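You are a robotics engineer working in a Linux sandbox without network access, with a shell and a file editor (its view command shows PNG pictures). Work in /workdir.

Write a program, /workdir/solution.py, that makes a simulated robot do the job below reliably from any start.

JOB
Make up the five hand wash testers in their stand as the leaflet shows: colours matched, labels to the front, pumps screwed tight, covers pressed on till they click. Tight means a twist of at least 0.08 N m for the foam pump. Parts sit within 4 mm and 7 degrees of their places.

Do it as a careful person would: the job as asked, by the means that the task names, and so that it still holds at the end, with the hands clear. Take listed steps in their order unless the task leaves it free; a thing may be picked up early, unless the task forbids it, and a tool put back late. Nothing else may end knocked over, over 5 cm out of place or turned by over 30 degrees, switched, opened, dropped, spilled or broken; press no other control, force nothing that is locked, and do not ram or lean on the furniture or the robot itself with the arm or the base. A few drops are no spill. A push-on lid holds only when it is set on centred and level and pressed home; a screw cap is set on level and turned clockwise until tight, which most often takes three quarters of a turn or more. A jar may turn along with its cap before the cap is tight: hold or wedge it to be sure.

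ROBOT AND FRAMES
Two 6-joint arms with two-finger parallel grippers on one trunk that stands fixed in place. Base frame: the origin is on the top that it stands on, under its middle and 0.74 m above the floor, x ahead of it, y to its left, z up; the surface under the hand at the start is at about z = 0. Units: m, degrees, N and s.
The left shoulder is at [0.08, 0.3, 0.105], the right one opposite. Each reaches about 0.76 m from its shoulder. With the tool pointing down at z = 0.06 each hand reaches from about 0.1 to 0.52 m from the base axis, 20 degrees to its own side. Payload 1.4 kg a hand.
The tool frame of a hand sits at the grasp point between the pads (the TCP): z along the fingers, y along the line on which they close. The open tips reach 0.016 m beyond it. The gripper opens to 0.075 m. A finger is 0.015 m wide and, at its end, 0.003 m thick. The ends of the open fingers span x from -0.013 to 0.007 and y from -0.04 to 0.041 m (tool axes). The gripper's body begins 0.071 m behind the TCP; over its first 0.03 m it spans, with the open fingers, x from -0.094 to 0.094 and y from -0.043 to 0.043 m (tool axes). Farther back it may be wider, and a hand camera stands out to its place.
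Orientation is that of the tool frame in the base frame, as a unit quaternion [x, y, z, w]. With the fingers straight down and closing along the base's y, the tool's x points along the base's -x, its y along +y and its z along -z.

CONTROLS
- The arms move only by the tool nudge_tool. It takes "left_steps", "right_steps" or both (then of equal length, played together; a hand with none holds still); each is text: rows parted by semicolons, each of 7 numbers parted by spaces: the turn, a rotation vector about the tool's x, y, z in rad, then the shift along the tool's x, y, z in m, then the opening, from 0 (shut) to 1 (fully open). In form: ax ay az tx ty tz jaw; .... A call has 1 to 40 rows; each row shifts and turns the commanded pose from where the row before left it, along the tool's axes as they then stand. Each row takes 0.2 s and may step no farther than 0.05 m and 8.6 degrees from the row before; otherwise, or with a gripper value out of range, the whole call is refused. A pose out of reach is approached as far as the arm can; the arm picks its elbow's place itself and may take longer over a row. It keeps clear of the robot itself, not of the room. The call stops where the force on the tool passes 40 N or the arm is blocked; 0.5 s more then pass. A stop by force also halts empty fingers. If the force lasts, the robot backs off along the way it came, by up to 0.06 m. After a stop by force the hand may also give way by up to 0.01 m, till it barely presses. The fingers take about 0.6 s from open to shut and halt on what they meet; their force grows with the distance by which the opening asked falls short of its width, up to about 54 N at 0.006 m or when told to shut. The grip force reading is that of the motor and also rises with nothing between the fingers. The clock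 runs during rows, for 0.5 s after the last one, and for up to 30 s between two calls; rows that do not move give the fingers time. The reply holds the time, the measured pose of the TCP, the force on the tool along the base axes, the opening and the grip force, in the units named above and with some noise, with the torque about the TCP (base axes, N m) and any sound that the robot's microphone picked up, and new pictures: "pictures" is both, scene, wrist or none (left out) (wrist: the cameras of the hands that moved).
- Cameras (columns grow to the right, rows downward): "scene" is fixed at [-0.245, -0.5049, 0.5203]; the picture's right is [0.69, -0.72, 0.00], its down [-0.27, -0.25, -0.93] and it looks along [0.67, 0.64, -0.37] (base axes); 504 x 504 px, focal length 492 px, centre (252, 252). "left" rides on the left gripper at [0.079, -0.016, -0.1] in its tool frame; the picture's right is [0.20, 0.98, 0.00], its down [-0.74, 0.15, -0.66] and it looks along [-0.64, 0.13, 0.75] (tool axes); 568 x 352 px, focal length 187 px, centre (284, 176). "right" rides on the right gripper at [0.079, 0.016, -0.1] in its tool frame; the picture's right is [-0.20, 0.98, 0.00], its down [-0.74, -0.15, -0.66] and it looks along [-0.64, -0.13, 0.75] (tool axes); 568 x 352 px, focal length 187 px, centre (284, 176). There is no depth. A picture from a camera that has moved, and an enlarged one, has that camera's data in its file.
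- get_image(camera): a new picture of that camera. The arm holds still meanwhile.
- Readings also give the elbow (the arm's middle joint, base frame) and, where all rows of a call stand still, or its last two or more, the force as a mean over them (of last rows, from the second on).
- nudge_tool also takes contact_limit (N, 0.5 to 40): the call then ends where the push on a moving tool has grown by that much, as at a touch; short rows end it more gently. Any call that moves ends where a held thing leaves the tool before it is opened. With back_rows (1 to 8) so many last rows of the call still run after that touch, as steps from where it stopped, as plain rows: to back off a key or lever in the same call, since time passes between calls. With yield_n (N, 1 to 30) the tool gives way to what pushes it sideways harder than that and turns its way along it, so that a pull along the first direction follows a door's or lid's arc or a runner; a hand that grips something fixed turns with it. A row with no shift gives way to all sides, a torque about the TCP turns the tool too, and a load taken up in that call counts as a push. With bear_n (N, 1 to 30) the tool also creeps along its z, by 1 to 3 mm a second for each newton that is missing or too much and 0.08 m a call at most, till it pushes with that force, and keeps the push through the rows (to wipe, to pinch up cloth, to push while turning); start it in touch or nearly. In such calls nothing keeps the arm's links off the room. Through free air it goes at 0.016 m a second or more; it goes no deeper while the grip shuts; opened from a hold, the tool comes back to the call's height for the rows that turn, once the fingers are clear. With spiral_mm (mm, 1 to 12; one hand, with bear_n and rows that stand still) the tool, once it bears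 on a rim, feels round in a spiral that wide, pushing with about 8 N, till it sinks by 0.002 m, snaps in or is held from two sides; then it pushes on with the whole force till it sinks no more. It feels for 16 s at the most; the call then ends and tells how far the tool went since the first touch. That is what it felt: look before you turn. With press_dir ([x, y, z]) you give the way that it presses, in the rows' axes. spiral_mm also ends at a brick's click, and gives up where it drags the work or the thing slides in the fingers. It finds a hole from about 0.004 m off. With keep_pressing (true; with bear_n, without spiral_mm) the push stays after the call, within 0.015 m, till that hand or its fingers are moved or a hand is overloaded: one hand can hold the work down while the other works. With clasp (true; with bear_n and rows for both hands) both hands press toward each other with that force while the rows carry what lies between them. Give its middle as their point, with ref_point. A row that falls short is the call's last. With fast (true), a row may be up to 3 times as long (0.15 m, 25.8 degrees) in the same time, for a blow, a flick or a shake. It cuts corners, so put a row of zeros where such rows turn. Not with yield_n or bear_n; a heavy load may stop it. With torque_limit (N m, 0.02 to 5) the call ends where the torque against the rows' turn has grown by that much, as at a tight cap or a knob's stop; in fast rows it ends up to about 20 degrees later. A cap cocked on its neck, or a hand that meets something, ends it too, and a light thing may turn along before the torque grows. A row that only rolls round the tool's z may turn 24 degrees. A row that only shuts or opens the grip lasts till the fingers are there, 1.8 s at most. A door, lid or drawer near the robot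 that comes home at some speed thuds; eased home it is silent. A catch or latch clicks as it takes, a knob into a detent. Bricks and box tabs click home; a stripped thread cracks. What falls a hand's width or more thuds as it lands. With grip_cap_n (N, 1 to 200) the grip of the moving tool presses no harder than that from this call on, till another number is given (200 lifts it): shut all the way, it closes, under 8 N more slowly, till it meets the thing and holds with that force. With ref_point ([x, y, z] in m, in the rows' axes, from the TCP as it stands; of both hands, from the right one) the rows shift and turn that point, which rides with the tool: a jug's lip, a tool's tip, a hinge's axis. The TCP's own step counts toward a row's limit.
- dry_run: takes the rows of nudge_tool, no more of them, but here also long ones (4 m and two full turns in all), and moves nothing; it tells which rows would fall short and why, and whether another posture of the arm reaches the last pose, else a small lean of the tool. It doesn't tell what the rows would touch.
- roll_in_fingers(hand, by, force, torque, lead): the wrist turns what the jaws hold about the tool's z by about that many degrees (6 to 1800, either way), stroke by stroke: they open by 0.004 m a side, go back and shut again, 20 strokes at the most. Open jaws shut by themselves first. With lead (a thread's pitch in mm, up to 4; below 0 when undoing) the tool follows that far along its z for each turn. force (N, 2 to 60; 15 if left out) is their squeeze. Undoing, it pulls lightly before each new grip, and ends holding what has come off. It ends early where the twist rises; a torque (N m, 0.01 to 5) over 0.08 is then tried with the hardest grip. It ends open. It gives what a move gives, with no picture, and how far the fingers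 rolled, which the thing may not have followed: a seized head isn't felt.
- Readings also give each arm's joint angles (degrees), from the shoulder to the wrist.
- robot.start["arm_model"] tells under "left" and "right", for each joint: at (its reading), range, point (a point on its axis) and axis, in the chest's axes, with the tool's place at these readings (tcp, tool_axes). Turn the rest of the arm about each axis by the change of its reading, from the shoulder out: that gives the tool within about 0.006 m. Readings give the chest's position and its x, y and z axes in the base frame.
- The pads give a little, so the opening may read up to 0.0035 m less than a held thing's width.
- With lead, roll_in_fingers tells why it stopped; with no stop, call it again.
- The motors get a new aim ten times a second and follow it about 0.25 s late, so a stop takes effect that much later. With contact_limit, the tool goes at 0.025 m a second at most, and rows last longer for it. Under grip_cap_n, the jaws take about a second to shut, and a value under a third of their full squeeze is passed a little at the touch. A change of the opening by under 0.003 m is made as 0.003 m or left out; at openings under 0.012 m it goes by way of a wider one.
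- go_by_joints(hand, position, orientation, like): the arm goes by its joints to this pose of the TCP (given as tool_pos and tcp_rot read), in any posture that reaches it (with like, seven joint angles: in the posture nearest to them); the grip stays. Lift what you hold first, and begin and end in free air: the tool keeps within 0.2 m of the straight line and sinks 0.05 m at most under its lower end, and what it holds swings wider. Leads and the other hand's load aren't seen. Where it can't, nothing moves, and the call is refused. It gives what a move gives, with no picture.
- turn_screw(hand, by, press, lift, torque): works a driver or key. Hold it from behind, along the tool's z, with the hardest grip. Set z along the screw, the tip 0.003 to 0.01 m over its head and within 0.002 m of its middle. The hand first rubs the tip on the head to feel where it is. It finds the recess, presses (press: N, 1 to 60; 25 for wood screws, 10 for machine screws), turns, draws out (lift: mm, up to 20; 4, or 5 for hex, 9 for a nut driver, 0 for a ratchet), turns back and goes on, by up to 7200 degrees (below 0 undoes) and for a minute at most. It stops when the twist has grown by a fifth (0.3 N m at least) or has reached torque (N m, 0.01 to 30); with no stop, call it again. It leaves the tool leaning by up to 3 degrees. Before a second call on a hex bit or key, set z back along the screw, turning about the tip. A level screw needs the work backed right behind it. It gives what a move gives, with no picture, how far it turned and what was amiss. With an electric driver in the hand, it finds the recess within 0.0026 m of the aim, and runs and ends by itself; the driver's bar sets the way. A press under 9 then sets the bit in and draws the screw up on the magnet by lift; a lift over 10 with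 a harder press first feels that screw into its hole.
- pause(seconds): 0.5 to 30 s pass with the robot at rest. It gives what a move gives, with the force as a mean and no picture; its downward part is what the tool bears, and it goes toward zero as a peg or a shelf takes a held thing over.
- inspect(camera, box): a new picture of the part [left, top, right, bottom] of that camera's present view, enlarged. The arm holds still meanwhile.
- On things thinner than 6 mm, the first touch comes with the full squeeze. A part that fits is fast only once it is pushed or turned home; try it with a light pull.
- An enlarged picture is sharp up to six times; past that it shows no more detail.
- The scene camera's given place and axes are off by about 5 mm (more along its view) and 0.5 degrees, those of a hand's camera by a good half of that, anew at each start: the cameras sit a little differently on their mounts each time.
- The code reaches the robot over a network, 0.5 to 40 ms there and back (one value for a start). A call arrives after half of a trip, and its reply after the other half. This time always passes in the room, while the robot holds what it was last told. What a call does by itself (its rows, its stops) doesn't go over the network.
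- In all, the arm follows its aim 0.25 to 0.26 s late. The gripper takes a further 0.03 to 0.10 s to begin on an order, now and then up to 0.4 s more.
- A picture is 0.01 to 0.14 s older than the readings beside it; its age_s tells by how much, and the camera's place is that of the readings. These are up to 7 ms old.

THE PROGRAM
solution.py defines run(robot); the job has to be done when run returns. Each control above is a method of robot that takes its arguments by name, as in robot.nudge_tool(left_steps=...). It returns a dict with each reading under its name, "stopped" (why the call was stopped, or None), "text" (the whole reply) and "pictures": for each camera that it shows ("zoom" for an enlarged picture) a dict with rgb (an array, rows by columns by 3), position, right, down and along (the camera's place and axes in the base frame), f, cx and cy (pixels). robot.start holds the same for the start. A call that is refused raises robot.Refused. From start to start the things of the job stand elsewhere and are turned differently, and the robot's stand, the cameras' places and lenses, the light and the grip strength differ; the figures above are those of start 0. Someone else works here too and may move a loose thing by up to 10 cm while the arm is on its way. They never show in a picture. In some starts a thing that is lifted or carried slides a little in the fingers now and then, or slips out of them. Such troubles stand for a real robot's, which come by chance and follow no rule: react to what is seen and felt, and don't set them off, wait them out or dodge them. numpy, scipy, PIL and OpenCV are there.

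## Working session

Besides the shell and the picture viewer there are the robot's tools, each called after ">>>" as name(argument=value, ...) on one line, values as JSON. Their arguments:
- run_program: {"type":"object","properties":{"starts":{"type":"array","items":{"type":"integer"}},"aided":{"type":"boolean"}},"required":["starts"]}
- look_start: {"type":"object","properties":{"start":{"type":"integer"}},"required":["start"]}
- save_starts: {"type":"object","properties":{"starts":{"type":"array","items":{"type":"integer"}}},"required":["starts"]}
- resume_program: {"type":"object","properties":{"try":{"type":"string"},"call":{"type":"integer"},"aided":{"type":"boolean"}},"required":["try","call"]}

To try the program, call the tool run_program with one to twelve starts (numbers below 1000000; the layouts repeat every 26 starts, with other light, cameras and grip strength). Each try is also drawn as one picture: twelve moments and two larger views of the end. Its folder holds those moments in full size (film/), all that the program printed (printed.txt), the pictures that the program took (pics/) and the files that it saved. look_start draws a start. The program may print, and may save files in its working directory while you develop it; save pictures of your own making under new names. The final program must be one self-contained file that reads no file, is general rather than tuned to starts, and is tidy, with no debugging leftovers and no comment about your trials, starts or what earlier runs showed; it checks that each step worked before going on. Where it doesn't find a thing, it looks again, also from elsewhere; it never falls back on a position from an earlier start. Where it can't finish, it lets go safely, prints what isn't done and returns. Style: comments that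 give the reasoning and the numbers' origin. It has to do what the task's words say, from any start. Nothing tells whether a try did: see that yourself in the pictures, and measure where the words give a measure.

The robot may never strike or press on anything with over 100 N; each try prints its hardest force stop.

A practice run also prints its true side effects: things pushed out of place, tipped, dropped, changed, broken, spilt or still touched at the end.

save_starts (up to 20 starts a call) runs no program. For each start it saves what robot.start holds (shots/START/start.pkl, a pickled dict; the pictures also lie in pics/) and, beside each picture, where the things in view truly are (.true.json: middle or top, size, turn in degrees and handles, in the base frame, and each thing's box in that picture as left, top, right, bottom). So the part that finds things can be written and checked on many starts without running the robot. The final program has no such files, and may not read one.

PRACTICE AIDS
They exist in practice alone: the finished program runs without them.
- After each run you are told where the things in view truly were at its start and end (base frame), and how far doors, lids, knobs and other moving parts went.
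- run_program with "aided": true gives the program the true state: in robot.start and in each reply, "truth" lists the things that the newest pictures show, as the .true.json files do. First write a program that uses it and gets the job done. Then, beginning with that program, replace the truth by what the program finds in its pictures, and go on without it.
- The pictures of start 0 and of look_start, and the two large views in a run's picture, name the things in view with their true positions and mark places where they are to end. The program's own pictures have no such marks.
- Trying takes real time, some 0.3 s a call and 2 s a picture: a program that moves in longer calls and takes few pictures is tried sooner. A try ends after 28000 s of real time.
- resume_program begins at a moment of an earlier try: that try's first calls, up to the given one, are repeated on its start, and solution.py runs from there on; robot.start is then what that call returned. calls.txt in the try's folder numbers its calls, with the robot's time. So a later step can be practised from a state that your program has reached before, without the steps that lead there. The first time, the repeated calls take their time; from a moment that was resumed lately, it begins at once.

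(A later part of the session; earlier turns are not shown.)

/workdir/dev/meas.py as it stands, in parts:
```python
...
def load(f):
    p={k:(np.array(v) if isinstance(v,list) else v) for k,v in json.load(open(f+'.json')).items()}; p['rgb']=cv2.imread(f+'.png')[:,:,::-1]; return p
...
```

```bash
cd /workdir; cat src/95_job.py dev/log.py dev/full.py dev/r2.py dev/build.py dev/ed.py dev/mv.py dev/mv2.py
```

```text
# ---------------------------------------------------------------- the job

class Job(Handler):

    def screw(self, pump):
        """Turns the pump clockwise, stroke by stroke, until the pads slip on its collar."""
        arm, stroke = self.planner.sweep(pump)
        height, squeeze, twists = min(gap(pump.goal, pump.frame)[2], THREAD), 20, []

        def poses():
            return shifted(pump.goal @ stroke, UP * np.clip(height, 0, THREAD))

        arm.opening = SCREW_OPENING
        self.travel(arm, arm.solve(backed(poses()[0], APPROACH)))
        self.look(arm)
        arm.line(poses()[0], 0.5)
        self.look(arm)
        for _ in range(4 + 100 // len(stroke)):
            arm.settle(poses()[0], 1.5 * MM, PAD)
            arm.jaws(0, squeeze)
            arm.follow(arm.solve(poses()[1:4 if twists and twists[-1] > TIGHT else None]), free=False)
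            twists.append(arm.reading("ft_torque")[2])
            arm.jaws(SCREW_OPENING)
            height = self.measure(arm, pump, height)
            if height is None:
                pump.found = False
                raise Trouble(f"the {pump.name} is not on its bottle")
            if len(twists) > 1 and min(twists[-2:]) > TIGHT and height < 2 * MM:
                pump.fast = True
                break
            arm.follow(arm.solve(poses()[2 if len(twists) > 1 and twists[-2] > TIGHT else -2::-1]))
        arm.line(backed(arm.frame, APPROACH), 0.5)

    def press(self, cover):
        """Presses on the cover's top, harder step by step, until it is heard to click."""
        arm, tips = self.planner.push(cover)
        arm.opening = PRESS_OPENING
        self.travel(arm, arm.solve(backed(cover.goal @ tips, APPROACH / 2)))
        self.look(arm)
        arm.line(shifted(cover.goal @ tips, UP * 8 * MM), 0.4)
        self.look(arm)
        arm.settle(shifted(cover.goal @ tips, UP * 8 * MM), 1.2 * MM, TIPS)
        touch = arm.solve(shifted(cover.goal @ tips, UP * 2 * MM))
        per_newton = -arm.chain.screws(arm.angles, place(arm.frame, TIPS) - arm.shift)[2] / STIFFNESS
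        arm.sounds = ""
        for force in range(5, 41, 5):
            aim = touch + force * per_newton
            arm.send(np.array([(arm.aim + aim) / 2, aim, aim, aim]))
            if "snap" in arm.sounds:
                cover.fast = True
                break
        arm.send(np.linspace(arm.aim, touch, 4)[1:])
        arm.line(backed(arm.frame, APPROACH / 2), 0.5, free=False)

    def advance(self, parts):
        """Does the next step for one of the parts: fastens one that is on its base, or moves the easiest."""
        for part in parts:
            if part.placed:
                part.turns += 1
                return self.screw(part) if part.kind is PUMPS else self.press(part)
        carry, part = min(((self.planner.carry(part), part) for part in parts), key=lambda pair: pair[0].cost + pair[1].turns)
        part.turns += 1
        if np.isinf(carry.cost):
            raise Trouble(f"no hand can bring the {part.name} to its place")
        self.take(part, carry)
        self.deliver(carry.arm, carry)

    def recover(self):
        for arm in self.arms:
            if arm.held and arm.width < 6 * MM:
                part, arm.held = arm.held, None
                self.belief.attach(part, None)
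                part.found = False
            if arm.held:
                raise Trouble("still holding")
            if arm.frame[2, 3] < 0.17:
                arm.jaws(max(arm.opening, min(arm.width + SPARE_OPENING, FULL_OPENING)))
                if self.planner.hemmed_in(arm):
                    arm.line(backed(arm.frame, APPROACH), 0.4, free=False)

    def done(self, part):
        return part.placed and (part.fast or part.kind is BOTTLES)

    def work_through(self, parts):
        while True:
            try:
                lost = [part for part in self.world.parts if not part.found and not part.given_up]
                if lost:
                    self.look_round(lost[0].frame[:3, 3])
                waiting = [part for part in parts if part.found and not self.done(part) and part.turns < 8
                           and (part.kind is BOTTLES or self.done(part.base))]
                if not waiting:
                    return
                self.advance(waiting)
            except Trouble as trouble:
                print(trouble)
                self.recover()

    def run(self):
        world = self.world
        self.first_survey()
        for parts in (world.bottles, world.pumps, world.covers):
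            self.work_through(parts)
        for arm in self.arms:
            self.park(arm)
        print("not done:", [part.name for part in world.parts if not self.done(part)])


THREAD, TIGHT = 6 * MM, 0.13
import pickle,time
RESUME=None
class Logged:
    """practice only: records every call"""
    def __init__(s,robot):
        s.r=robot; s.start=robot.start; s.Refused=robot.Refused; s.calls=[]; s.truth=robot.start.get('truth'); s.t=0
    def __getattr__(s,name):
        def call(**kw):
            if name=='nudge_tool': kw.setdefault('pictures','none')
            try: r=getattr(s.r,name)(**kw)
            except s.Refused as e: s.calls.append((name,kw,str(e))); raise
            s.t=r.get('time',s.t)
            if r.get('truth'): s.truth=r['truth']
            q=dict(r); q['pictures']={c:dict(p,rgb=cv2.imencode('.png',np.ascontiguousarray(p['rgb']),[cv2.IMWRITE_PNG_COMPRESSION,1])[1]) for c,p in r.get('pictures',{}).items()}
            s.calls.append((name,kw,q)); return r
        return call
    def dump(s): pickle.dump((s.start,s.calls,RESUME),open('log.pkl','wb'))
    def checkpoint(s,S):
        G={id(v):k for k,v in globals().items() if isinstance(v,(type,Shape,Kind,Thing))}
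        class P(pickle.Pickler):
            def persistent_id(_,o): return 'robot' if o is s else G.get(id(o))
        with open(f'ck{len(s.calls)+s.base}.pkl','wb') as f: fs=S.__dict__.pop('first_survey',None); P(f).dump(S)
    base=0
    def n(s): return len(s.calls)+s.base
    def save(s,name,data): open(name,"wb").write(data)
    def resume(s,path):
        s.base=int(path.split('/ck')[-1][:-4]); return load_checkpoint(path,s)
def load_checkpoint(path,robot):
    class U(pickle.Unpickler):
        def persistent_load(_,k): return robot if k=='robot' else globals()[k]
    return U(open(path,'rb')).load()
def mm(v,k=MM): return np.round(np.array(v,float)/k,1).tolist()
def mmdeg(g): return ' '.join(f'{v/MM:.1f}' for v in g[:3])+' / '+' '.join(f'{v/DEG:.1f}' for v in g[3:])
import traceback
NM={'bottle':'tester bottle','pump':'foam pump','cover':'pump cover'}
def instrument(robot,trace):
    def note(*a): trace.append(f'{robot.t:5.0f}s c{robot.n()} '+' '.join(map(str,a)))
    def tr(part):
        T=[t for t in (robot.truth or []) if t['name']==NM[part.kind.name]]
        if not T: return ''
        c=place(part.frame,part.shape.middle); t=min(T,key=lambda t:size(np.array(t['centre'])-c)); return f"true-est {mm(t['centre']-c)} z{t['centre'][2]} yaw{t['yaw']} tilt{t['tilt']}"
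    def wrap_(cls,name,before=None,after=None):
        f=getattr(cls,name)
        def g(s,*a,**k):
            if before: before(s,*a,**k)
            try: r=f(s,*a,**k)
            except Trouble as e:
                if not hasattr(e,'told'): e.told=1; note('!!',name,e)
                raise
            if after: after(s,r,*a,**k)
            return r
        setattr(cls,name,g)
    def tilt(T): return round(math.degrees(math.acos(min(1,-T[2,2]))))
    wrap_(Job,'advance',before=lambda s,parts: robot.checkpoint(s))
    wrap_(Handler,'take',lambda s,p,c: note('TAKE',p.name,c.arm.side,f'cost {c.cost:.1f} tilt {tilt(p.frame@c.grasp)} lean {lean_of(p.frame)/DEG:.0f} facing {p.facing:.1f}',mm(p.frame[:3,3]),tr(p)),
          lambda s,r,p,c: note('  held',mm(c.arm.width),mmdeg(gap(inverse(c.grasp)@pose(p.kind.grip),p.state@pose(p.kind.grip))),tr(p)))
    wrap_(Planner,'destination',after=lambda s,r,arm,c: note('  to','home' if r[0] else ('stopover',mm(r[1][:3,3]),round(lean_of(r[1])/DEG)),'tilt',tilt(r[1]@inverse(arm.held.state))))
    def gate0(s,arm,*a): robot.mark=robot.n()
    wrap_(Handler,'pass_gate',gate0,lambda s,r,arm,spin,h,tol: note('  gate',mm(h),'OK' if r else 'CAUGHT','n',(robot.n()-robot.mark)//2,mmdeg(gap(arm.held.goal@spin,arm.held.frame)),tr(arm.held)))
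    wrap_(Handler,'measure',after=lambda s,r,arm,p,g: note('  measure',p.name,r if r is None else mm(r),'twist',getattr(robot,'twist',None),tr(p)))
    wrap_(Job,'screw',lambda s,p: note('SCREW',p.name),lambda s,r,p: note('  fast',p.fast))
    wrap_(Job,'press',lambda s,p: note('PRESS',p.name),lambda s,r,p: note('  fast',p.fast,'force',robot.peak))
    wrap_(Surveyor,'look_round',lambda s,*a: note('LOOK ROUND',[p.name for p in s.world.things if not p.found]))
    wrap_(World,'lay',lambda s,t,*a: None)
    def fu0(s,pic,sup,w): robot.was={p:(p.found,p.frame) for p in s.parts}
    def fu1(s,r,pic,sup,w):
        for p,(f,T) in robot.was.items():
            if f!=p.found or size(gap(T,p.frame)[:3])>2*MM: note('  MOVED',p.name,p.found,mmdeg(gap(T,p.frame)),sup.get(p),tr(p))
    wrap_(World,'follow_up',fu0,fu1)
    wrap_(World,'turn_about',lambda s,t: robot.n()>24 and note('  FLIP',t.name))
    def sent(s,r,aims,**k):
        if s.opening==0: robot.twist=s.reading('ft_torque')[2]
        if s.opening==PRESS_OPENING and s.reading('contact_force')[2]>3: robot.peak=s.reading('contact_force')[2]
        h=[l for l in s.reply['text'].splitlines() if l.startswith('heard')]
        if h: note('  ',h)
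    robot.peak=0; wrap_(Arm,'send',after=sent)
    robot.moves=[]
    def f0(s,path,pace=1.0,free=True): robot.f=(s.side,s.q.copy(),np.array(path[-1]),s.lead.copy(),free,pace,bool(s.held))
    wrap_(Arm,'follow',f0,lambda s,r,*a,**k: robot.moves.append(robot.f+(s.q.copy(),)))
    return note
def run(robot):
    robot=Logged(robot); trace=[]; note=instrument(robot,trace); t0=time.process_time()
    try:
        if RESUME: J=robot.resume(RESUME); J.first_survey=lambda:None
        else: J=Job(robot)
        try: J.run()
        finally: J.__dict__.pop('first_survey',None)
    except Exception:
        trace.append(traceback.format_exc()); print(traceback.format_exc(limit=-2)[-500:])
    finally:
        robot.dump(); robot.save('trace.txt','\n'.join(trace).encode()+b'\n'); robot.save('moves.pkl',pickle.dumps(robot.moves)); robot.trace=trace; print('cpu %.0f'%(time.process_time()-t0))
# replay a run through the current src + dev file; keeps pictures with overlays
exec(open('/workdir/dev/rp.py').read())
import traceback
exec(open('/workdir/dev/log.py').read()); Logged=lambda r:r
for f in sys.argv[2].split(','): exec(compile(open(f).read(),f,'exec'))
R=Replay(sys.argv[1]); R.dump=R.checkpoint=R.save=lambda *a:None; RESUME=R.resumed; R.base=int(RESUME.split('/ck')[-1][:-4]) if RESUME else 0; R.n=lambda:R.k+R.base; R.resume=lambda p:load_checkpoint(p,R)
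class Calls:
    def __len__(s): return R.k
    def __getitem__(s,i): return CALLS[i]
SHOTS=[]; SC=int(os.environ.get("SC",1))
_fit=World.fit
def fit(self,picture,*a,**k):
    r=_fit(self,picture,*a,**k); SHOTS.append((R.k,draw(picture,self.known(),self.known(),SC))); globals()['W']=self; return r
World.fit=fit
try: run(R)
except End: print('end of log')
except Exception as e:
    traceback.print_exc(limit=-2); tb=e.__traceback__
    while tb.tb_next: tb=tb.tb_next
    L=tb.tb_frame.f_locals
def show(ks,cols=3):
    d=dict(SHOTS); tile([d[k] for k in ks],cols)
if len(sys.argv)>3: exec(sys.argv[3])
# python3 dev/build.py [extra files...] [path/ckN.pkl]: src/*.py (+ dev files for practice) -> solution.py
import glob,sys,os
parts=[open(f).read().strip('\n') if f.endswith('.py') else f'RESUME={os.path.abspath(f)!r}' for f in sorted(glob.glob('/workdir/src/*.py'))+sys.argv[1:]]
open('/workdir/solution.py','w').write('\n\n\n'.join(parts)+'\n')
def sub(f,a,b,n=1):
    f='/workdir/src/'+f if '/' not in f else f
    s=open(f).read(); assert s.count(a)>=1,(f,a); open(f,'w').write(s.replace(a,b) if n==0 else s.replace(a,b,n))
def cut(f,a,b,new):
    f='/workdir/src/'+f if '/' not in f else f
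    s=open(f).read(); i=s.index(a); j=s.index(b,i+1) if b else len(s); open(f,'w').write(s[:i]+new+s[j:])
import pickle,sys,numpy as np
np.set_printoptions(precision=2,suppress=True,linewidth=170)
for d in sys.argv[1:]:
    M=pickle.load(open(d+'/moves.pkl','rb'))
    for side in ('left','right'):
        m=[x for x in M if x[0]==side and x[4]]
        if len(m)<15: continue
        q0,g,lead,q1=[np.degrees(np.array([x[i] for x in m])) for i in (1,2,3,7)]
        D=g-q0; short=(g-q1)*np.sign(D); tot=np.abs(D).max(1)
        print(d,side,len(m),'lead now',lead[-1])
        for lo,hi in ((0,.1),(.1,.3),(.3,1),(1,4),(4,15),(15,300)):
            out=[]
            for j in range(6):
                k=(np.abs(D[:,j])>=lo)&(np.abs(D[:,j])<hi)
                need=short[k,j]+lead[k,j]*np.minimum(np.abs(D[k,j])/.1,1)
                out.append(f'{np.median(need):5.2f}|{np.median(short[k,j]):5.2f}+-{short[k,j].std():.2f}({k.sum():3d})' if k.sum()>2 else ' '*22)
            print(f'  {lo:4}',*out)
import pickle,sys,numpy as np
np.set_printoptions(precision=2,suppress=True,linewidth=170)
d=sys.argv[1]; M=pickle.load(open(d+'/moves.pkl','rb')); side=sys.argv[2]
m=[x for x in M if x[0]==side]
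for i,x in list(enumerate(m))[int(sys.argv[3]):int(sys.argv[4])]:
    q0,g,lead,q1=[np.degrees(x[i]) for i in (1,2,3,7)]; w=np.clip((g-q0)/.1,-1,1)
    print(f'{i:3d}','F' if x[4] else '-','H' if x[6] else '-',' '.join(f'{v:6.1f}' for v in g-q0),'| aim-q',' '.join(f'{v:5.2f}' for v in g+w*lead-q1),'| res',' '.join(f'{v:5.2f}' for v in g-q1))
```

```bash
cd /workdir; cat dev/rp.py; cat runs/021_start22/trace.txt | cut -c1-200; ls runs/021_start22; head -30 runs/021_start22/calls.txt
```

```text
# offline replay helpers
import pickle,sys,glob,time,os
os.environ["OPENBLAS_NUM_THREADS"]="1"
for f in sorted(glob.glob('/workdir/src/*.py')): exec(compile(open(f).read(),f,'exec'))
np.set_printoptions(precision=2,suppress=True,linewidth=170)
class End(BaseException): pass
class Replay:
    class Refused(Exception): pass
    def __init__(s,d):
        s.d=d; s.start,s.calls,s.resumed=(pickle.load(open(d+'/log.pkl','rb'))+(None,))[:3]; s.k=0; F=iter(sorted((f for f in glob.glob(d+'/pics/*.png') if '/000_' not in f),key=lambda f:int(f.split('/')[-1].split('_')[0])))
        s.files={k+1:{c:next(F,None) for c in sorted(r['pictures'])} for k,(n,kw,r) in enumerate(s.calls) if not isinstance(r,str)}; s.truth=s.start.get('truth'); s.t=0
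    def __getattr__(s,name):
        def call(**kw):
            while s.k<len(s.calls) and s.calls[s.k][0]!=name: print('   (skip',s.k+1,s.calls[s.k][0],'wanted',name,')'); s.k+=1
            if s.k>=len(s.calls): raise End()
            n,k0,r=s.calls[s.k]; s.k+=1
            if isinstance(r,str): raise s.Refused(r)
            r=dict(r); s.t=r.get('time',s.t); s.truth=r.get('truth') or s.truth
            r['pictures']={c:dict(p,rgb=cv2.imdecode(p['rgb'],1) if 'rgb' in p else cv2.imread(s.files[s.k][c])[:,:,::-1]) for c,p in r['pictures'].items()}
            return r
        return call
def draw(p,things,blockers,sc=1):
    im=cv2.resize((255*(np.clip(p.rgb,0,255)/255)**.7).astype(np.uint8)[:,:,::-1],None,fx=sc,fy=sc,interpolation=cv2.INTER_CUBIC).copy()
    for o in things:
        for look,X,n in outline(p,o,blockers+p.screens,spacing=5/sc):
            for u in p.project(X)[0]: cv2.circle(im,tuple(np.round(((u+.5)*sc-.5)*16).astype(int)),10,(255,255,0),-1,16,4)
    return im
def tile(ims,cols,out='/workdir/dev/m.png'):
    h=max(i.shape[0] for i in ims);w=max(i.shape[1] for i in ims); ims=[np.pad(i,((0,h-i.shape[0]),(0,w-i.shape[1]),(0,0))) for i in ims]
    ims+=[0*ims[0]]*(-len(ims)%cols); cv2.imwrite(out,np.vstack([np.hstack(ims[k:k+cols]) for k in range(0,len(ims),cols)]))
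NAMES={'bottle':'tester bottle','pump':'foam pump','cover':'pump cover','stand':'tester stand'}
def compare(W,truth):
    # errors after the best planar alignment
    rows=[]
    for t in W.known():
        nm=NAMES.get(t.name.split()[-1]); c=place(t.frame,t.shape.middle); T=[x for x in truth if x['name']==nm]
        if T: x=min(T,key=lambda x:size(x['centre']-c)); rows.append((t,c,np.array(x['centre']),x))
    if len(rows)<3: return 'too few'
    A=np.array([r[1] for r in rows]);B=np.array([r[2] for r in rows]); w=np.ones(len(A))
    for it in range(6):
        x=np.linalg.lstsq(np.vstack([np.c_[w,0*w,-A[:,1]*w],np.c_[0*w,w,A[:,0]*w]]),np.r_[(B-A)[:,0]*w,(B-A)[:,1]*w],rcond=None)[0]
        e=B-A-np.c_[x[0]-x[2]*A[:,1],x[1]+x[2]*A[:,0],0*w]; d=np.linalg.norm(e,axis=1)/MM; w=1/(1+(d/3)**2)
    bad=[f'{r[0].name}:{dd:.0f}mm' for r,dd in zip(rows,d) if dd>4]
    bad+=[f'{r[0].name}:yaw{wrap(yaw_of(r[0].frame)+x[2]-r[3]["yaw"]*DEG)/DEG:.0f}' for r in rows if r[0].shape in(BOTTLE,STAND) and abs(wrap(yaw_of(r[0].frame)+x[2]-r[3]['yaw']*DEG))>4*DEG]
    return f'gauge {x[0]/MM:.0f},{x[1]/MM:.0f},{x[2]/DEG:.1f} median {np.median(d):.1f} bad {bad} missing {[t.name for t in W.things if not t.found]}'
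   44s c22 TAKE pink bottle left cost 0.0 tilt 0 lean 0 facing 14.1 [411.6, 151.4, 0.1] true-est [-1.7, -0.3, 0.6] z0.044 yaw-102.0 tilt0
   77s c27   MOVED green pump False 0.0 0.0 0.0 / 0.0 0.0 0.0 [3. 0.] true-est [-1.6, -0.0, 0.7] z0.065 yaw12.0 tilt0
   88s c35   held 31.8 1.5 -0.7 -3.0 / -0.5 -3.8 0.3 true-est [-0.9, -1.9, -2.3] z0.059 yaw-102.0 tilt0
   88s c35   to home tilt 4
   92s c37   FLIP orange bottle
   92s c37   FLIP orange bottle
   94s c39   gate 30.0 OK n 1 0.1 -0.4 28.1 / -0.2 -0.1 0.3 true-est [-1.1, -1.9, -3.0] z0.077 yaw-81.0 tilt1
   96s c41   FLIP orange bottle
   96s c41   gate 14.0 OK n 1 -0.9 1.6 13.6 / 0.5 0.2 0.4 true-est [-0.3, -2.2, -2.4] z0.063 yaw-81.0 tilt1
   98s c43   FLIP orange bottle
   98s c43   FLIP orange bottle
   98s c43   gate 0.0 OK n 1 -1.0 1.7 2.8 / 0.7 0.4 0.1 true-est [-0.3, -2.2, -2.7] z0.052 yaw-81.0 tilt1
  102s c47   measure pink bottle 3.3 twist -0.02 true-est [-0.6, -2.6, -3.2] z0.052 yaw-81.0 tilt0
  102s c47 LOOK ROUND ['green pump']
  118s c53 TAKE green bottle left cost 0.1 tilt 10 lean 0 facing 11.7 [314.8, -18.0, 0.2] true-est [-0.9, -1.0, 0.5] z0.044 yaw-49.0 tilt0
  132s c63   held 31.8 -0.9 -0.4 -0.2 / 0.3 -0.6 1.7 true-est [-0.6, 0.3, 0.3] z0.061 yaw-50.0 tilt0
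  132s c63   to home tilt 9
  138s c67   gate 30.0 OK n 1 0.0 -0.5 26.6 / 0.3 -0.1 0.3 true-est [-2.1, -1.1, -1.2] z0.077 yaw-78.0 tilt1
  140s c69   gate 14.0 OK n 1 -1.1 -0.1 13.4 / 0.2 0.7 -0.6 true-est [-0.0, -0.6, 0.0] z0.065 yaw-78.0 tilt0
  142s c71   gate 0.0 OK n 1 -0.9 -0.7 0.9 / 0.0 0.3 -0.6 true-est [-0.8, -0.2, -0.4] z0.052 yaw-79.0 tilt1
  146s c75   measure green bottle 1.1 twist -0.07 true-est [0.2, -2.1, -0.7] z0.052 yaw-79.0 tilt0
  146s c75 TAKE blue bottle left cost 0.1 tilt 10 lean 0 facing 21.6 [401.9, 333.0, -0.4] true-est [-1.9, -1.1, 1.1] z0.044 yaw-34.0 tilt0
  160s c85   held 31.8 1.7 -0.4 -2.0 / -0.7 -1.1 1.0 true-est [-0.5, -1.2, -1.7] z0.059 yaw-36.0 tilt1
  160s c85   to home tilt 9
  178s c101   gate 30.0 OK n 7 -1.0 0.9 28.8 / 0.5 0.1 0.3 true-est [-1.0, -1.6, -3.3] z0.077 yaw-82.0 tilt2
  180s c103   gate 14.0 OK n 1 0.0 1.4 12.3 / 0.8 0.1 0.2 true-est [-1.2, -2.2, -2.9] z0.061 yaw-82.0 tilt2
  182s c105   gate 0.0 OK n 1 0.0 1.5 2.2 / 0.3 -0.2 0.3 true-est [-1.1, -1.7, -1.9] z0.052 yaw-82.0 tilt0
  186s c109   measure blue bottle 1.5 twist 0.02 true-est [-0.1, -1.8, -1.1] z0.052 yaw-82.0 tilt0
  186s c109 TAKE orange bottle left cost 0.8 tilt 19 lean 1 facing 7.8 [407.2, 231.6, -0.0] true-est [-1.6, -1.4, 0.8] z0.044 yaw-135.0 tilt0
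  200s c119   held 45.5 2.7 -0.1 -2.3 / -0.1 -1.1 0.5 true-est [-0.8, -1.3, -0.9] z0.06 yaw-134.0 tilt0
  200s c119   to home tilt 19
  217s c133   gate 30.0 OK n 6 0.1 0.1 30.7 / -0.1 -0.1 -0.0 true-est [0.3, 0.4, -2.6] z0.08 yaw-81.0 tilt0
  219s c135   gate 14.0 OK n 1 -2.2 -0.0 9.6 / 0.1 0.3 -0.2 true-est [-0.1, 0.3, -3.4] z0.058 yaw-81.0 tilt1
  222s c137   gate 0.0 OK n 1 -2.7 -0.0 2.9 / 0.0 0.4 -0.1 true-est [0.3, 0.9, -2.7] z0.052 yaw-81.0 tilt1
  226s c141   measure orange bottle 2.3 twist -0.04 true-est [-1.3, 0.6, -2.2] z0.052 yaw-81.0 tilt0
  226s c141 TAKE yellow bottle left cost 2.2 tilt 30 lean 0 facing 22.1 [480.5, 379.7, -0.3] true-est [-1.6, -1.6, 1.1] z0.044 yaw-34.0 tilt0
  244s c154   held 45.5 0.8 0.2 -0.1 / -0.4 -0.5 -0.2 true-est [-1.9, -0.9, 1.5] z0.059 yaw-33.0 tilt0
  244s c154   to home tilt 30
  263s c170   gate 30.0 OK n 7 -1.6 1.7 27.0 / 0.6 0.2 -0.1 true-est [1.5, -0.5, -2.2] z0.077 yaw-81.0 tilt1
  265s c172   gate 14.0 OK n 1 -1.2 0.1 11.2 / -0.2 0.3 -0.1 true-est [0.7, -0.2, -2.4] z0.061 yaw-81.0 tilt1
  268s c174   gate 0.0 OK n 1 -1.8 0.1 1.7 / -0.5 0.7 0.6 true-est [1.8, 0.6, -1.9] z0.052 yaw-80.0 tilt1
  272s c178   measure yellow bottle 1.8 twist 0.0 true-est [0.7, -0.7, -2.0] z0.052 yaw-80.0 tilt0
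  272s c178 TAKE green pump left cost 1.9 tilt 20 lean 0 facing 0.0 [414.2, 14.0, 13.9] true-est [-1.3, -0.2, 0.3] z0.065 yaw12.0 tilt0
  287s c188   held 32.6 -1.1 0.4 -0.2 / 0.0 0.3 0.4 true-est [-2.7, -1.4, 0.5] z0.14 yaw13.0 tilt0
  287s c188   to home tilt 21
  295s c194   gate 76.0 OK n 2 0.2 0.7 73.8 / 0.4 0.0 -0.3 true-est [-2.1, -1.3, -0.1] z0.151 yaw-8.0 tilt1
  307s c206   gate 16.0 OK n 6 0.0 -0.4 16.4 / -0.2 -0.2 -0.1 true-est [-3.0, -0.8, -0.8] z0.093 yaw-8.0 tilt1
  310s c208   gate 9.0 OK n 1 0.1 -0.4 11.0 / -0.9 -0.1 0.2 true-est [-0.9, -1.0, -0.3] z0.088 yaw-8.0 tilt2
  314s c212   measure green pump 9.2 twist 0.01 true-est [-0.6, -1.8, -0.5] z0.086 yaw-8.0 tilt9
  314s c212 SCREW green pump
  332s c222   measure green pump 4.7 twist -0.04 true-est [-0.6, -0.5, -1.0] z0.081 yaw-173.0 tilt0
  356s c233   measure green pump 3.3 twist -0.08 true-est [-0.9, -0.4, -0.6] z0.08 yaw23.0 tilt0
  375s c240   measure green pump 2.1 twist 0.04 true-est [-1.4, -1.4, -0.5] z0.079 yaw-141.0 tilt0
  393s c247   measure green pump 0.5 twist -0.06 true-est [-1.5, -0.8, -0.9] z0.077 yaw55.0 tilt0
  411s c254   measure green pump -0.6 twist 0.01 true-est [-1.6, -0.8, -0.8] z0.076 yaw-110.0 tilt0
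  430s c261   measure green pump -1.5 twist 0.26 true-est [-1.4, -0.4, -0.9] z0.075 yaw-173.0 tilt0
  444s c268   measure green pump -0.9 twist 0.37 true-est [-1.7, -0.5, -1.5] z0.075 yaw-175.0 tilt0
  447s c269   fast True
  447s c269 TAKE blue pump right cost 2.0 tilt 20 lean 1 facing 0.0 [417.5, -86.3, 13.7] true-est [-2.1, -0.1, 0.5] z0.065 yaw62.0 tilt0
  468s c282   held 32.6 -0.5 -0.1 1.2 / -0.3 -0.3 1.3 true-est [-2.2, -1.2, 0.3] z0.142 yaw62.0 tilt0
  468s c282   to home tilt 19
  474s c286   gate 76.0 OK n 1 -0.4 0.3 71.9 / -0.7 0.1 -0.0 true-est [-2.5, -1.4, -1.3] z0.148 yaw87.0 tilt1
  477s c288   gate 16.0 OK n 1 -0.2 -0.3 13.3 / -0.8 -0.2 -0.6 true-est [-1.8, -2.6, -0.8] z0.09 yaw87.0 tilt1
  479s c290   gate 9.0 OK n 1 1.1 -0.4 11.1 / 0.5 -0.2 0.2 true-est [-1.4, -0.7, -0.5] z0.088 yaw88.0 tilt1
  484s c294   measure blue pump 6.2 twist 0.0 true-est [-0.8, 0.4, 3.3] z0.087 yaw87.0 tilt9
  484s c294 SCREW blue pump
  502s c305   measure blue pump 6.2 twist -0.03 true-est [-2.8, -2.0, 3.3] z0.087 yaw-76.0 tilt10
  521s c312   measure blue pump 5.0 twist 0.0 true-est [-1.5, -1.2, -1.5] z0.081 yaw121.0 tilt0
  538s c318   measure blue pump 3.6 twist 0.02 true-est [-0.8, -1.2, -1.1] z0.08 yaw-44.0 tilt0
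  555s c324   measure blue pump 2.1 twist 0.01 true-est [-0.8, -1.4, -0.7] z0.079 yaw151.0 tilt0
  574s c331   measure blue pump 0.8 twist 0.03 true-est [-0.9, -1.4, -1.4] z0.077 yaw-13.0 tilt0
  593s c338   measure blue pump -0.5 twist 0.04 true-est [-0.8, -2.1, -1.1] z0.076 yaw-176.0 tilt0
  611s c345   measure blue pump -0.9 twist 0.32 true-est [-1.1, -1.3, -1.8] z0.075 yaw119.0 tilt0
  630s c355   measure blue pump -0.2 twist 0.41 true-est [-3.6, 0.2, -2.4] z0.075 yaw119.0 tilt0
  632s c356   fast True
  632s c356 TAKE orange pump right cost 2.4 tilt 20 lean 0 facing 0.0 [417.8, -136.2, 13.5] true-est [-1.9, 0.1, 0.7] z0.065 yaw112.0 tilt0
  656s c370   held 32.2 -0.1 -1.0 -0.7 / 0.7 -3.4 2.3 true-est [-0.7, 1.8, 0.2] z0.137 yaw112.0 tilt0
  656s c370   to home tilt 23
  665s c378   gate 76.0 OK n 3 -1.5 -0.0 72.3 / -0.2 0.5 0.0 true-est [-3.3, 1.5, -1.1] z0.149 yaw124.0 tilt4
  669s c382   gate 16.0 OK n 2 0.2 -0.3 16.0 / 0.0 -0.3 0.2 true-est [-3.2, 0.9, -0.8] z0.093 yaw124.0 tilt4
  671s c384   gate 9.0 CAUGHT n 1 -0.1 -0.2 13.8 / -1.4 0.2 -0.0 true-est [-3.3, 0.1, -2.6] z0.089 yaw124.0 tilt3
  678s c389   gate 76.0 OK n 2 0.6 -0.3 73.4 / 0.1 0.0 0.0 true-est [-2.7, 0.2, -1.2] z0.15 yaw124.0 tilt3
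  691s c403   gate 16.0 OK n 7 -0.5 0.3 15.1 / -0.0 0.2 0.0 true-est [-2.4, 0.2, -1.8] z0.091 yaw124.0 tilt3
  692s c405   gate 9.0 OK n 1 -0.4 0.3 12.6 / -0.7 0.2 -0.2 true-est [-2.8, -0.2, -1.4] z0.089 yaw124.0 tilt3
  698s c409   measure orange pump 5.9 twist 0.02 true-est [-2.2, -2.2, -2.7] z0.081 yaw124.0 tilt0
  698s c409 SCREW orange pump
  718s c418   measure orange pump 1.6 twist 0.02 true-est [-1.6, -0.2, 0.6] z0.08 yaw-40.0 tilt0
  737s c425   measure orange pump 0.8 twist 0.03 true-est [-2.2, -0.8, 0.4] z0.079 yaw155.0 tilt0
  754s c431   measure orange pump -0.4 twist -0.05 true-est [-2.5, -1.4, -0.3] z0.077 yaw-9.0 tilt0
  774s c439   measure orange pump -1.8 twist 0.04 true-est [-2.3, -1.2, 0.1] z0.076 yaw-173.0 tilt0
  792s c445   measure orange pump -2.2 twist 0.38 true-est [-2.5, -1.1, -0.5] z0.075 yaw122.0 tilt0
  805s c451   measure orange pump -1.9 twist 0.3 true-est [-1.6, -1.9, -0.8] z0.075 yaw122.0 tilt0
  808s c452   fast True
  808s c452 TAKE pink pump left cost 2.7 tilt 30 lean 0 facing 0.0 [415.4, -36.2, 13.8] true-est [2.7, -150.2, 0.4] z0.065 yaw-38.0 tilt0
  826s c463   held 32.2 -1.1 0.5 1.1 / 0.4 3.2 -1.2 true-est [-2.5, -0.4, 0.5] z0.14 yaw-88.0 tilt0
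  826s c463   to home tilt 33
  833s c467   gate 76.0 OK n 1 0.5 -0.3 70.9 / 0.5 -0.0 0.1 true-est [-2.8, -0.8, 1.3] z0.15 yaw-82.0 tilt6
  836s c469   gate 16.0 OK n 1 -0.1 -0.1 12.3 / 0.2 -0.1 0.3 true-est [-2.2, -0.4, 0.9] z0.091 yaw-82.0 tilt7
  838s c471   gate 9.0 OK n 1 1.2 -1.0 8.2 / -0.3 -0.5 0.8 true-est [-1.9, -1.6, 0.9] z0.087 yaw-82.0 tilt8
  843s c475   measure pink pump 8.1 twist -0.03 true-est [-1.3, -3.4, -0.1] z0.086 yaw-81.0 tilt9
  843s c475 SCREW pink pump
  861s c485   measure pink pump 3.7 twist 0.02 true-est [-1.5, -2.0, -1.4] z0.08 yaw163.0 tilt0
  877s c492   measure pink pump 2.8 twist 0.06 true-est [-1.5, -2.2, -1.5] z0.079 yaw43.0 tilt0
  894s c500   measure pink pump 1.7 twist 0.0 true-est [-1.6, -1.5, -1.4] z0.078 yaw-77.0 tilt0
  913s c509   measure pink pump 0.4 twist 0.06 true-est [-1.5, -1.6, -1.1] z0.077 yaw163.0 tilt0
  931s c518   measure pink pump -0.4 twist -0.02 true-est [-1.4, -2.6, -1.3] z0.076 yaw43.0 tilt0
  945s c524   measure pink pump -1.4 twist 0.17 true-est [-1.4, -2.4, -1.3] z0.075 yaw-75.0 tilt0
Traceback (most recent call last):
  File "solution.py", line 1855, in run
    try: J.run()
         ~~~~~^^
  File "solution.py", line 1759, in run
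    self.work_through(parts)
    ~~~~~~~~~~~~~~~~~^^^^^^^
  File "solution.py", line 1750, in work_through
    self.advance(waiting)
    ~~~~~~~~~~~~^^^^^^^^^
  File "solution.py", line 1815, in g
    try: r=f(s,*a,**k)
           ~^^^^^^^^^^
  File "solution.py", line 1716, in advance
    return self.screw(part) if part.kind is PUMPS else self.press(part)
           ~~~~~~~~~~^^^^^^
  File "solution.py", line 1815, in g
    try: r=f(s,*a,**k)
           ~^^^^^^^^^^
  File "solution.py", line 1687, in screw
    arm.follow(arm.solve(poses()[2 if len(twists) > 1 and twists[-2] > TIGHT else -2::-1]))
    ~~~~~~~~~~^^^^^^^^^^^^^^^^^^^^^^^^^^^^^^^^^^^^^^^^^^^^^^^^^^^^^^^^^^^^^^^^^^^^^^^^^^^^^
  File "solution.py", line 1815, in g
    try: r=f(s,*a,**k)
           ~^^^^^^^^^^
  File "solution.py", line 905, in follow
    self.send(np.clip(np.vstack([aims, aims[-1], aims[-1], rows[-1]]), self.chain.low, self.chain.high))
    ~~~~~~~~~^^^^^^^^^^^^^^^^^^^^^^^^^^^^^^^^^^^^^^^^^^^^^^^^^^^^^^^^^^^^^^^^^^^^^^^^^^^^^^^^^^^^^^^^^^^
  File "solution.py", line 1815, in g
    try: r=f(s,*a,**k)
           ~^^^^^^^^^^
  File "solution.py", line 863, in send
    self.read(self.robot.nudge_tool(**{f"{self.side}_steps": rows}, **options))
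              ~~~~~~~~~~~~~~~~~~~~~^^^^^^^^^^^^^^^^^^^^^^^^^^^^^^^^^^^^^^^^^^^
  File "solution.py", line 1777, in call
    try: r=getattr(s.r,name)(**kw)
           ~~~~~~~~~~~~~~~~~^^^^^^
Refused: row 1 steps farther than a row can; nothing moved

calls.txt
ck109.pkl
ck141.pkl
ck178.pkl
ck212.pkl
ck22.pkl
ck269.pkl
ck294.pkl
ck356.pkl
ck409.pkl
ck452.pkl
ck475.pkl
ck53.pkl
ck75.pkl
film
film.png
log.pkl
moves.pkl
pics
printed.txt
solution.py
trace.txt
1 0.8 s go_by_joints
2 4.0 s nudge_tool
3 4.7 s go_by_joints
4 7.8 s nudge_tool
5 9.8 s nudge_tool
6 9.8 s get_image
7 15.0 s nudge_tool
8 15.0 s get_image
9 21.6 s nudge_tool
10 21.6 s get_image
11 24.2 s nudge_tool
12 24.2 s get_image
13 27.4 s nudge_tool
14 29.4 s nudge_tool
15 29.4 s get_image
16 34.6 s nudge_tool
17 34.6 s get_image
18 41.2 s nudge_tool
19 41.2 s get_image
20 43.8 s nudge_tool
21 43.8 s get_image
22 43.8 s get_image
23 70.8 s nudge_tool
24 75.4 s nudge_tool
25 75.4 s get_image
26 77.4 s nudge_tool
27 77.4 s get_image
28 79.3 s nudge_tool
29 79.3 s get_image
30 80.8 s nudge_tool
```

View /workdir/start0/pics/000_scene.png

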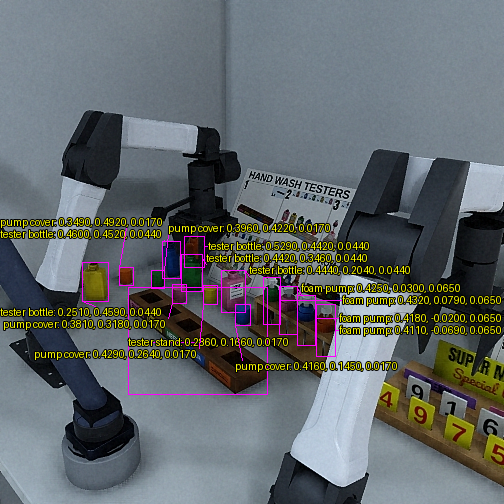

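```bash
cd /workdir; python3 dev/mv2.py runs/021_start22 left 18 62; python3 dev/mv.py runs/021_start22 runs/021_start15
```

```text
 18 F -  -39.0   -4.0  -22.3    7.2   -1.2   42.5 | aim-q -0.48 -0.63 -0.34  0.20 -0.54  0.20 | res -0.23 -0.07  0.26 -0.40 -0.14 -0.25
 19 F -   21.4   10.8   -6.1   -1.9   41.3  -99.0 | aim-q  0.24  0.48 -0.75 -0.60  0.25 -0.66 | res -0.01 -0.08 -0.15 -0.01 -0.15 -0.21
 20 F -   -8.7   21.9  -21.0    0.5  -77.5  148.4 | aim-q -0.34  0.58 -0.63  0.72 -0.72  0.18 | res -0.09  0.02 -0.03  0.12 -0.32 -0.27
 21 F -   24.5   15.4    2.8  -14.5   36.9  -61.6 | aim-q  0.27  0.82 -0.01 -0.29  0.41 -0.61 | res  0.02  0.26 -0.61  0.31  0.01 -0.16
 22 F -    0.1    1.3    6.1   -8.0   -0.5   -0.8 | aim-q  0.40  0.72  0.67 -0.70 -0.59 -0.61 | res  0.15  0.16  0.07 -0.10 -0.19 -0.16
 23 F -    0.1    1.4    2.7   -4.0   -0.3   -1.3 | aim-q  0.13  0.43  1.34 -1.01 -0.63 -0.59 | res -0.12 -0.13  0.74 -0.42 -0.23 -0.14
 24 F -    0.1   -0.2    0.7   -0.4   -0.3   -0.3 | aim-q  0.24 -0.78  0.70 -0.71 -0.42 -0.62 | res  0.10 -0.24  0.03 -0.08 -0.00 -0.16
 25 - H   -0.0   -0.4   -3.7    4.0   -0.0   -0.0 | aim-q -0.03 -0.86 -0.64  0.42  0.01 -0.01 | res -0.03 -0.29  0.03 -0.22  0.01 -0.01
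 26 F H   11.1  -25.7   25.4    0.7   -2.2  -16.0 | aim-q  0.05 -1.33  0.66  0.88 -0.63 -0.91 | res -0.20 -0.76 -0.02  0.24 -0.20 -0.43
 27 F H   -0.4   -1.2    3.7   -3.8   -0.1   -0.6 | aim-q -0.42 -1.23  0.54 -0.35 -0.47 -0.53 | res -0.17 -0.67 -0.14  0.29 -0.11 -0.05
 28 - H   -0.3   -0.0    2.9   -3.1   -0.3   -0.4 | aim-q -0.36 -0.08  0.68 -0.75 -0.05 -0.41 | res -0.11 -0.01  0.01 -0.13  0.37  0.07
 29 - H    0.5    0.0    3.1   -3.6    0.9    0.8 | aim-q  0.28  0.16  0.85 -0.74  0.85  1.12 | res  0.03  0.03  0.18 -0.12  0.42  0.64
 30 - -   -0.8   -3.3  -10.1   13.5   -0.1   -0.6 | aim-q -0.44 -0.86 -0.56  0.36 -0.30 -0.56 | res -0.19 -0.22  0.10 -0.26  0.05 -0.08
 31 F -  -69.3   10.2   -9.2    0.9   -4.3  -24.1 | aim-q -0.14  0.87 -0.97  0.83 -0.51 -0.35 | res  0.11  0.24 -0.31  0.21 -0.09  0.14
 32 F -    1.6    2.2    7.0   -8.5    0.5    0.4 | aim-q  0.15  0.63  0.22 -0.35  0.43  0.32 | res -0.10 -0.01 -0.45  0.27  0.00 -0.17
 33 F -    0.2    1.3    2.4   -3.9   -0.4   -0.5 | aim-q  0.45  0.54  0.13 -0.32 -0.56 -0.59 | res  0.20 -0.10 -0.54  0.29 -0.14 -0.11
 34 F -    0.0   -0.2   -0.7    0.5   -0.0   -0.2 | aim-q  0.03 -0.74 -0.64  0.71 -0.11 -0.71 | res  0.02 -0.12 -0.03  0.12 -0.06 -0.22
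 35 - H    0.0   -0.8   -3.3    4.0    0.0    0.0 | aim-q -0.07 -0.91 -0.90  0.52 -0.03 -0.04 | res -0.07 -0.27 -0.28 -0.08 -0.03 -0.04
 36 F H   70.9    8.0  -18.2    9.1    3.7   26.9 | aim-q  0.32 -0.14 -0.84  0.59  0.37  0.68 | res  0.07 -0.78 -0.23 -0.01 -0.05  0.17
 37 F H    0.1   -1.4    2.8   -3.5   -0.5   -0.7 | aim-q  0.15 -0.73  0.09 -0.55 -0.47 -0.36 | res -0.03 -0.09 -0.53  0.05 -0.05  0.15
 38 F H   -0.5    0.5   -1.0    0.4   -0.3   -0.2 | aim-q -0.47  1.16 -1.37  0.64 -0.64 -0.56 | res -0.22  0.52 -0.81  0.04 -0.21 -0.06
 39 F H    0.3    0.6   -0.9   -0.0    0.6   -0.3 | aim-q  0.07  0.85 -0.99 -0.05  0.46 -0.75 | res -0.20  0.15 -0.35 -0.01  0.01 -0.25
 40 F H   -0.0    0.1   -0.3   -0.2   -0.0   -0.1 | aim-q  0.12  0.81 -0.85 -0.45 -0.20 -0.46 | res  0.12  0.10 -0.18  0.15 -0.05  0.02
 41 F H    0.2   -0.1   -0.1    0.3   -0.1   -0.1 | aim-q  0.33 -0.60 -0.66  0.66 -0.32 -0.48 | res  0.08 -0.12 -0.06  0.08 -0.04  0.05
 42 F H    0.1   -0.4    0.0    0.1   -0.1   -0.5 | aim-q  0.33 -0.71 -0.45  0.54 -0.56 -0.46 | res  0.07  0.01 -0.68  0.24 -0.12  0.07
 43 F H   -0.0   -0.0   -0.6    0.0   -0.4   -0.0 | aim-q -0.21 -0.25 -0.98  0.22 -0.64 -0.25 | res -0.10  0.03 -0.28 -0.06 -0.19 -0.04
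 44 - H   -0.4   -0.1    3.5   -3.8   -0.3   -0.4 | aim-q -0.50 -0.61  0.51 -0.52 -0.66 -0.72 | res -0.24 -0.08 -0.22  0.07 -0.19 -0.20
 45 - H   -0.1   -0.3    3.2   -3.7   -0.4   -0.3 | aim-q -0.22 -0.12  0.46 -0.67 -0.69 -0.68 | res -0.04  0.60 -0.26 -0.08 -0.23 -0.16
 46 - -   -0.6   -2.7  -10.0   12.6   -0.1   -0.4 | aim-q -0.43 -0.43 -1.55  1.06 -0.38 -0.73 | res -0.16  0.29 -0.83  0.47 -0.06 -0.21
 47 F -  -58.5  -13.9   19.3  -12.5   -7.5  -16.2 | aim-q -0.38 -0.43  0.31 -0.68 -0.50 -0.57 | res -0.12  0.29 -0.41 -0.09 -0.03 -0.06
 48 F -    1.3    4.3    4.6   -8.3   -0.3   -0.9 | aim-q  0.80  0.43  0.75 -0.73 -0.33 -0.23 | res  0.54 -0.29  0.03 -0.14  0.13  0.29
 49 F -    1.0    1.7    2.0   -4.3    0.5    0.7 | aim-q  0.45  0.57  0.43 -0.48  0.50  0.64 | res  0.18 -0.16 -0.30  0.11  0.03  0.12
 50 F -    0.5   -0.3   -0.4    0.1   -0.4    0.0 | aim-q  0.32 -1.03 -0.70  0.69 -0.40  0.00 | res  0.04 -0.32 -0.01  0.17  0.07 -0.01
 51 - H    0.0   -0.9   -3.2    4.1    0.0    0.0 | aim-q  0.16 -1.13 -0.57  0.47  0.12  0.11 | res  0.16 -0.39  0.13 -0.10  0.12  0.10
 52 F H   60.3   28.3  -48.3   33.1   29.6  112.1 | aim-q  0.15  1.04 -1.35  0.20  0.57  0.51 | res -0.14  0.30 -0.66 -0.37  0.11 -0.02
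 53 F H   -0.5   -0.4    2.8   -3.5    0.6   -0.1 | aim-q -0.57 -0.36 -0.24 -0.32  0.43 -0.51 | res -0.28  0.37 -0.94  0.26 -0.04 -0.11
 54 F H    0.1    0.6   -1.2    0.4   -0.1   -0.6 | aim-q  0.29  1.17 -1.28  0.65 -0.51 -0.67 | res -0.01  0.47 -0.68  0.10 -0.08 -0.14
 55 F H    0.1    0.5   -0.6    0.0   -0.1   -0.0 | aim-q  0.20  0.57 -0.77  0.02 -0.54 -0.21 | res -0.07 -0.18 -0.10 -0.23 -0.09 -0.05
 56 F H   -0.0   -0.4   -0.0   -0.3   -0.1   -0.1 | aim-q  0.05 -0.33 -1.78  0.29 -0.50 -0.46 | res  0.06  0.40 -1.46  0.85 -0.08 -0.07
 57 F H   -0.0    0.6   -1.5    1.0   -0.3   -0.1 | aim-q -0.09  1.27 -1.56  0.71 -0.71 -0.45 | res -0.04  0.58 -0.88  0.24 -0.25  0.10
 58 F H   -0.0    0.5   -0.8    0.1   -0.1    0.0 | aim-q -0.02  1.05 -0.94  0.37 -0.40  0.07 | res  0.02  0.30 -0.17  0.08 -0.07 -0.02
 59 - H   -0.0   -0.3    4.3   -3.9   -0.0    0.0 | aim-q  0.09 -0.76 -0.28  0.35  0.14  0.08 | res  0.09  0.02 -1.06  0.85  0.27  0.02
 60 - H   -0.3   -0.1    2.3   -2.4    0.5    0.1 | aim-q -0.62 -0.54  1.30 -1.22  0.87  0.21 | res -0.30  0.07  0.52 -0.72  0.38 -0.22
 61 - -    2.7    1.6  -15.6   14.9    0.3    2.8 | aim-q  0.36  1.33 -1.07  0.59  0.49  0.40 | res  0.04  0.55 -0.29  0.09  0.00 -0.13
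runs/021_start22 left 112 lead now [0.62 0.7  1.14 0.84 0.45 0.83]
     0  0.15| 0.02+-0.18( 25)  0.51| 0.07+-0.07(  9)  0.66| 0.08+-0.57(  9)  0.32|-0.02+-0.11( 25)  0.25| 0.05+-0.06( 37)  0.29| 0.04+-0.13( 25)
   0.1  0.57| 0.08+-0.10( 15)  0.80| 0.11+-0.24( 12)  0.89| 0.04+-0.58( 10)  0.68| 0.04+-0.20(  7)  0.47| 0.00+-0.14( 15)  0.56| 0.06+-0.22( 11)
   0.3  0.49| 0.13+-0.24( 24)  0.85| 0.06+-0.35( 42)  1.08| 0.28+-0.35( 28)  0.81| 0.12+-0.39( 29)  0.56| 0.09+-0.20( 27)  0.59| 0.07+-0.26( 32)
     1  0.44|-0.00+-0.27( 11)  0.72| 0.11+-0.39( 17)  1.05|-0.14+-0.58( 25)  0.66|-0.05+-0.43( 24)  0.57| 0.14+-0.16( 10)  0.58| 0.03+-0.29(  8)
     4  0.64| 0.19+-0.42( 12)  0.87| 0.11+-0.35( 13)  0.82| 0.23+-0.95( 22)  0.42|-0.14+-0.42( 22)  0.52| 0.11+-0.31(  8)  1.23| 0.71+-0.66(  4)
    15  0.44| 0.02+-0.31( 25)  0.58|-0.06+-0.48( 19)  0.33|-0.30+-0.62( 18)  0.20|-0.34+-0.40(  5)  0.41|-0.01+-0.19( 15)  0.40|-0.04+-0.31( 32)
runs/021_start22 right 60 lead now [0.5  0.78 0.65 0.68 0.51 0.43]
     0  0.17| 0.05+-0.11(  8)  0.29| 0.03+-0.16(  8)  0.26| 0.02+-0.07( 11)  0.32|-0.01+-0.28( 13)  0.12| 0.02+-0.05( 16)  0.20|-0.00+-0.08( 11)
   0.1  0.46| 0.12+-0.14( 10)  0.83| 0.14+-0.21( 18)  0.67| 0.13+-0.19( 13)  0.60|-0.01+-0.16(  9)  0.53| 0.06+-0.11(  8)  0.25|-0.16+-0.11(  5)
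   0.3  0.58| 0.24+-0.21( 13)  1.03| 0.31+-0.25( 10)  0.59|-0.06+-0.27(  7)  0.72| 0.11+-0.21( 16)  0.53| 0.07+-0.14( 17)  0.49| 0.07+-0.22( 14)
     1  0.46| 0.01+-0.32(  5)  0.98| 0.18+-0.16(  6)  0.28|-0.29+-0.30(  7)  0.48|-0.17+-0.41( 12)  0.57| 0.13+-0.53(  5)  0.60| 0.14+-0.43(  8)
     4  0.35| 0.07+-0.20( 10)  0.62|-0.06+-0.21(  9)  0.77| 0.16+-0.23( 15)  0.72| 0.12+-0.21(  9)  0.70| 0.30+-0.25(  3)                       
    15  0.47| 0.05+-0.50( 14)  0.62| 0.01+-0.23(  9)  0.50|-0.05+-0.47(  7)                         0.50| 0.10+-0.14( 11)  0.33|-0.08+-0.28( 20)
runs/021_start15 left 120 lead now [0.61 0.63 0.76 0.74 0.62 0.94]
     0  0.15|-0.00+-0.11( 20)  0.33| 0.00+-0.07( 24)  0.25| 0.02+-0.10( 20)  0.45| 0.00+-0.13( 15)  0.25| 0.03+-0.09( 36)  0.26|-0.10+-0.20( 11)
   0.1  0.39| 0.05+-0.15( 13)  0.69| 0.08+-0.17( 16)  0.75| 0.13+-0.18( 13)  0.74|-0.08+-0.14( 14)  0.62| 0.07+-0.23( 20)  0.66| 0.04+-0.34( 13)
   0.3  0.71| 0.21+-0.26( 43)  0.62| 0.03+-0.18( 29)  0.76| 0.05+-0.21( 22)  0.81|-0.03+-0.23( 30)  0.63| 0.02+-0.17( 38)  0.63| 0.07+-0.26( 46)
     1  0.38|-0.00+-0.19(  5)  0.69| 0.12+-0.21( 14)  0.54|-0.05+-0.27( 16)  0.78| 0.01+-0.25( 28)  0.66| 0.18+-0.43(  7)  0.58| 0.03+-0.23( 11)
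     4  0.46|-0.03+-0.25( 18)  0.55|-0.06+-0.15( 20)  0.49|-0.13+-0.32( 38)  0.79| 0.03+-0.23( 33)  0.67| 0.05+-0.11(  8)  0.34|-0.21+-0.28(  4)
    15  0.23|-0.08+-0.29( 21)  0.62|-0.04+-0.18( 17)  0.53|-0.04+-0.39( 11)                         0.64| 0.17+-0.20( 11)  0.54| 0.00+-0.32( 35)
```

```bash
cd /workdir; cat > dev/calls.py <<'E'
import pickle,sys,numpy as np
np.set_printoptions(precision=2,suppress=True,linewidth=200)
st,calls=pickle.load(open(sys.argv[1]+'/log.pkl','rb'))[:2]; side=sys.argv[2]
for k in range(int(sys.argv[3]),int(sys.argv[4])):
    n,kw,r=calls[k-1]
    if isinstance(r,str): print(k,n,r); continue
    rows=kw.get(side+'_steps'); s=''
    if rows:
        R=np.array([[float(v) for v in x.split()] for x in rows.split(';')]); s=f'{len(R)} rows sum {np.degrees(R[:,:3].sum(0))} {R[:,3:6].sum(0)*1e3}'
    print(k,n[:5],r['time'],np.array(r[side+'_joint angles'])[[0,1,3,4,5,6]],np.array(r[side+'_tool_pos'])*1e3,'F',np.array(r[side+'_contact_force']),s,r['stopped'] or '')
    if len(sys.argv)>5: print('    ',r['text'][:int(sys.argv[5])])
E
python3 dev/calls.py runs/021_start22 left 154 176; python3 dev/calls.py runs/021_start22 left 163 164 1500
```

```text
163 nudge 257.5 [ 69.2 -18.7 124.7  62.7 118.8  76.2] [179.8 105.4 107.6] F [ 0.7  0.9 -0.3] 4 rows sum [ 0.3  -0.02 -0.03] [ 0.25 -0.4  -1.01] 
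     time: 257.5
left_tool_pos: [0.1798, 0.1054, 0.1076]
left_tcp_rot: [-0.084, 0.961, -0.018, 0.264]
left_contact_force: [0.7, 0.9, -0.3]
left_ft_torque: [0.0, 0.02, -0.04]
left_width: 0.0455
left_grip_force: 17.3
left_joint angles: [69.2, -18.7, 0.0, 124.7, 62.7, 118.8, 76.2]
left_elbow: [0.037, 0.3601, 0.3548]
right_tool_pos: [0.2136, -0.3005, 0.3024]
right_tcp_rot: [0.006, 0.927, 0.013, 0.375]
right_contact_force: [-0.4, -0.1, 0.2]
right_ft_torque: [0.0, 0.0, -0.02]
right_width: 0.0751
right_grip_force: 0.1
right_joint angles: [-3.8, -38.2, 0.0, 91.9, 82.4, 86.3, -1.5]
right_elbow: [-0.083, -0.2911, 0.3121]
left joints allow a turn about the tool's z of: [210.0, -40.0]
chest position: [-0.0001, -0.0, 0.1048]
chest axes: [[1.0, 0.0, 0.0], [0.0, 1.0, 0.0], [0.0, 0.0, 1.0]]Traceback (most recent call last):
  File "/workdir/dev/calls.py", line 10, in <module>
    print(k,n[:5],r['time'],np.array(r[side+'_joint angles'])[[0,1,3,4,5,6]],np.array(r[side+'_tool_pos'])*1e3,'F',np.array(r[side+'_contact_force']),s,r['stopped'] or '')
                  ~^^^^^^^^
KeyError: 'time'
```

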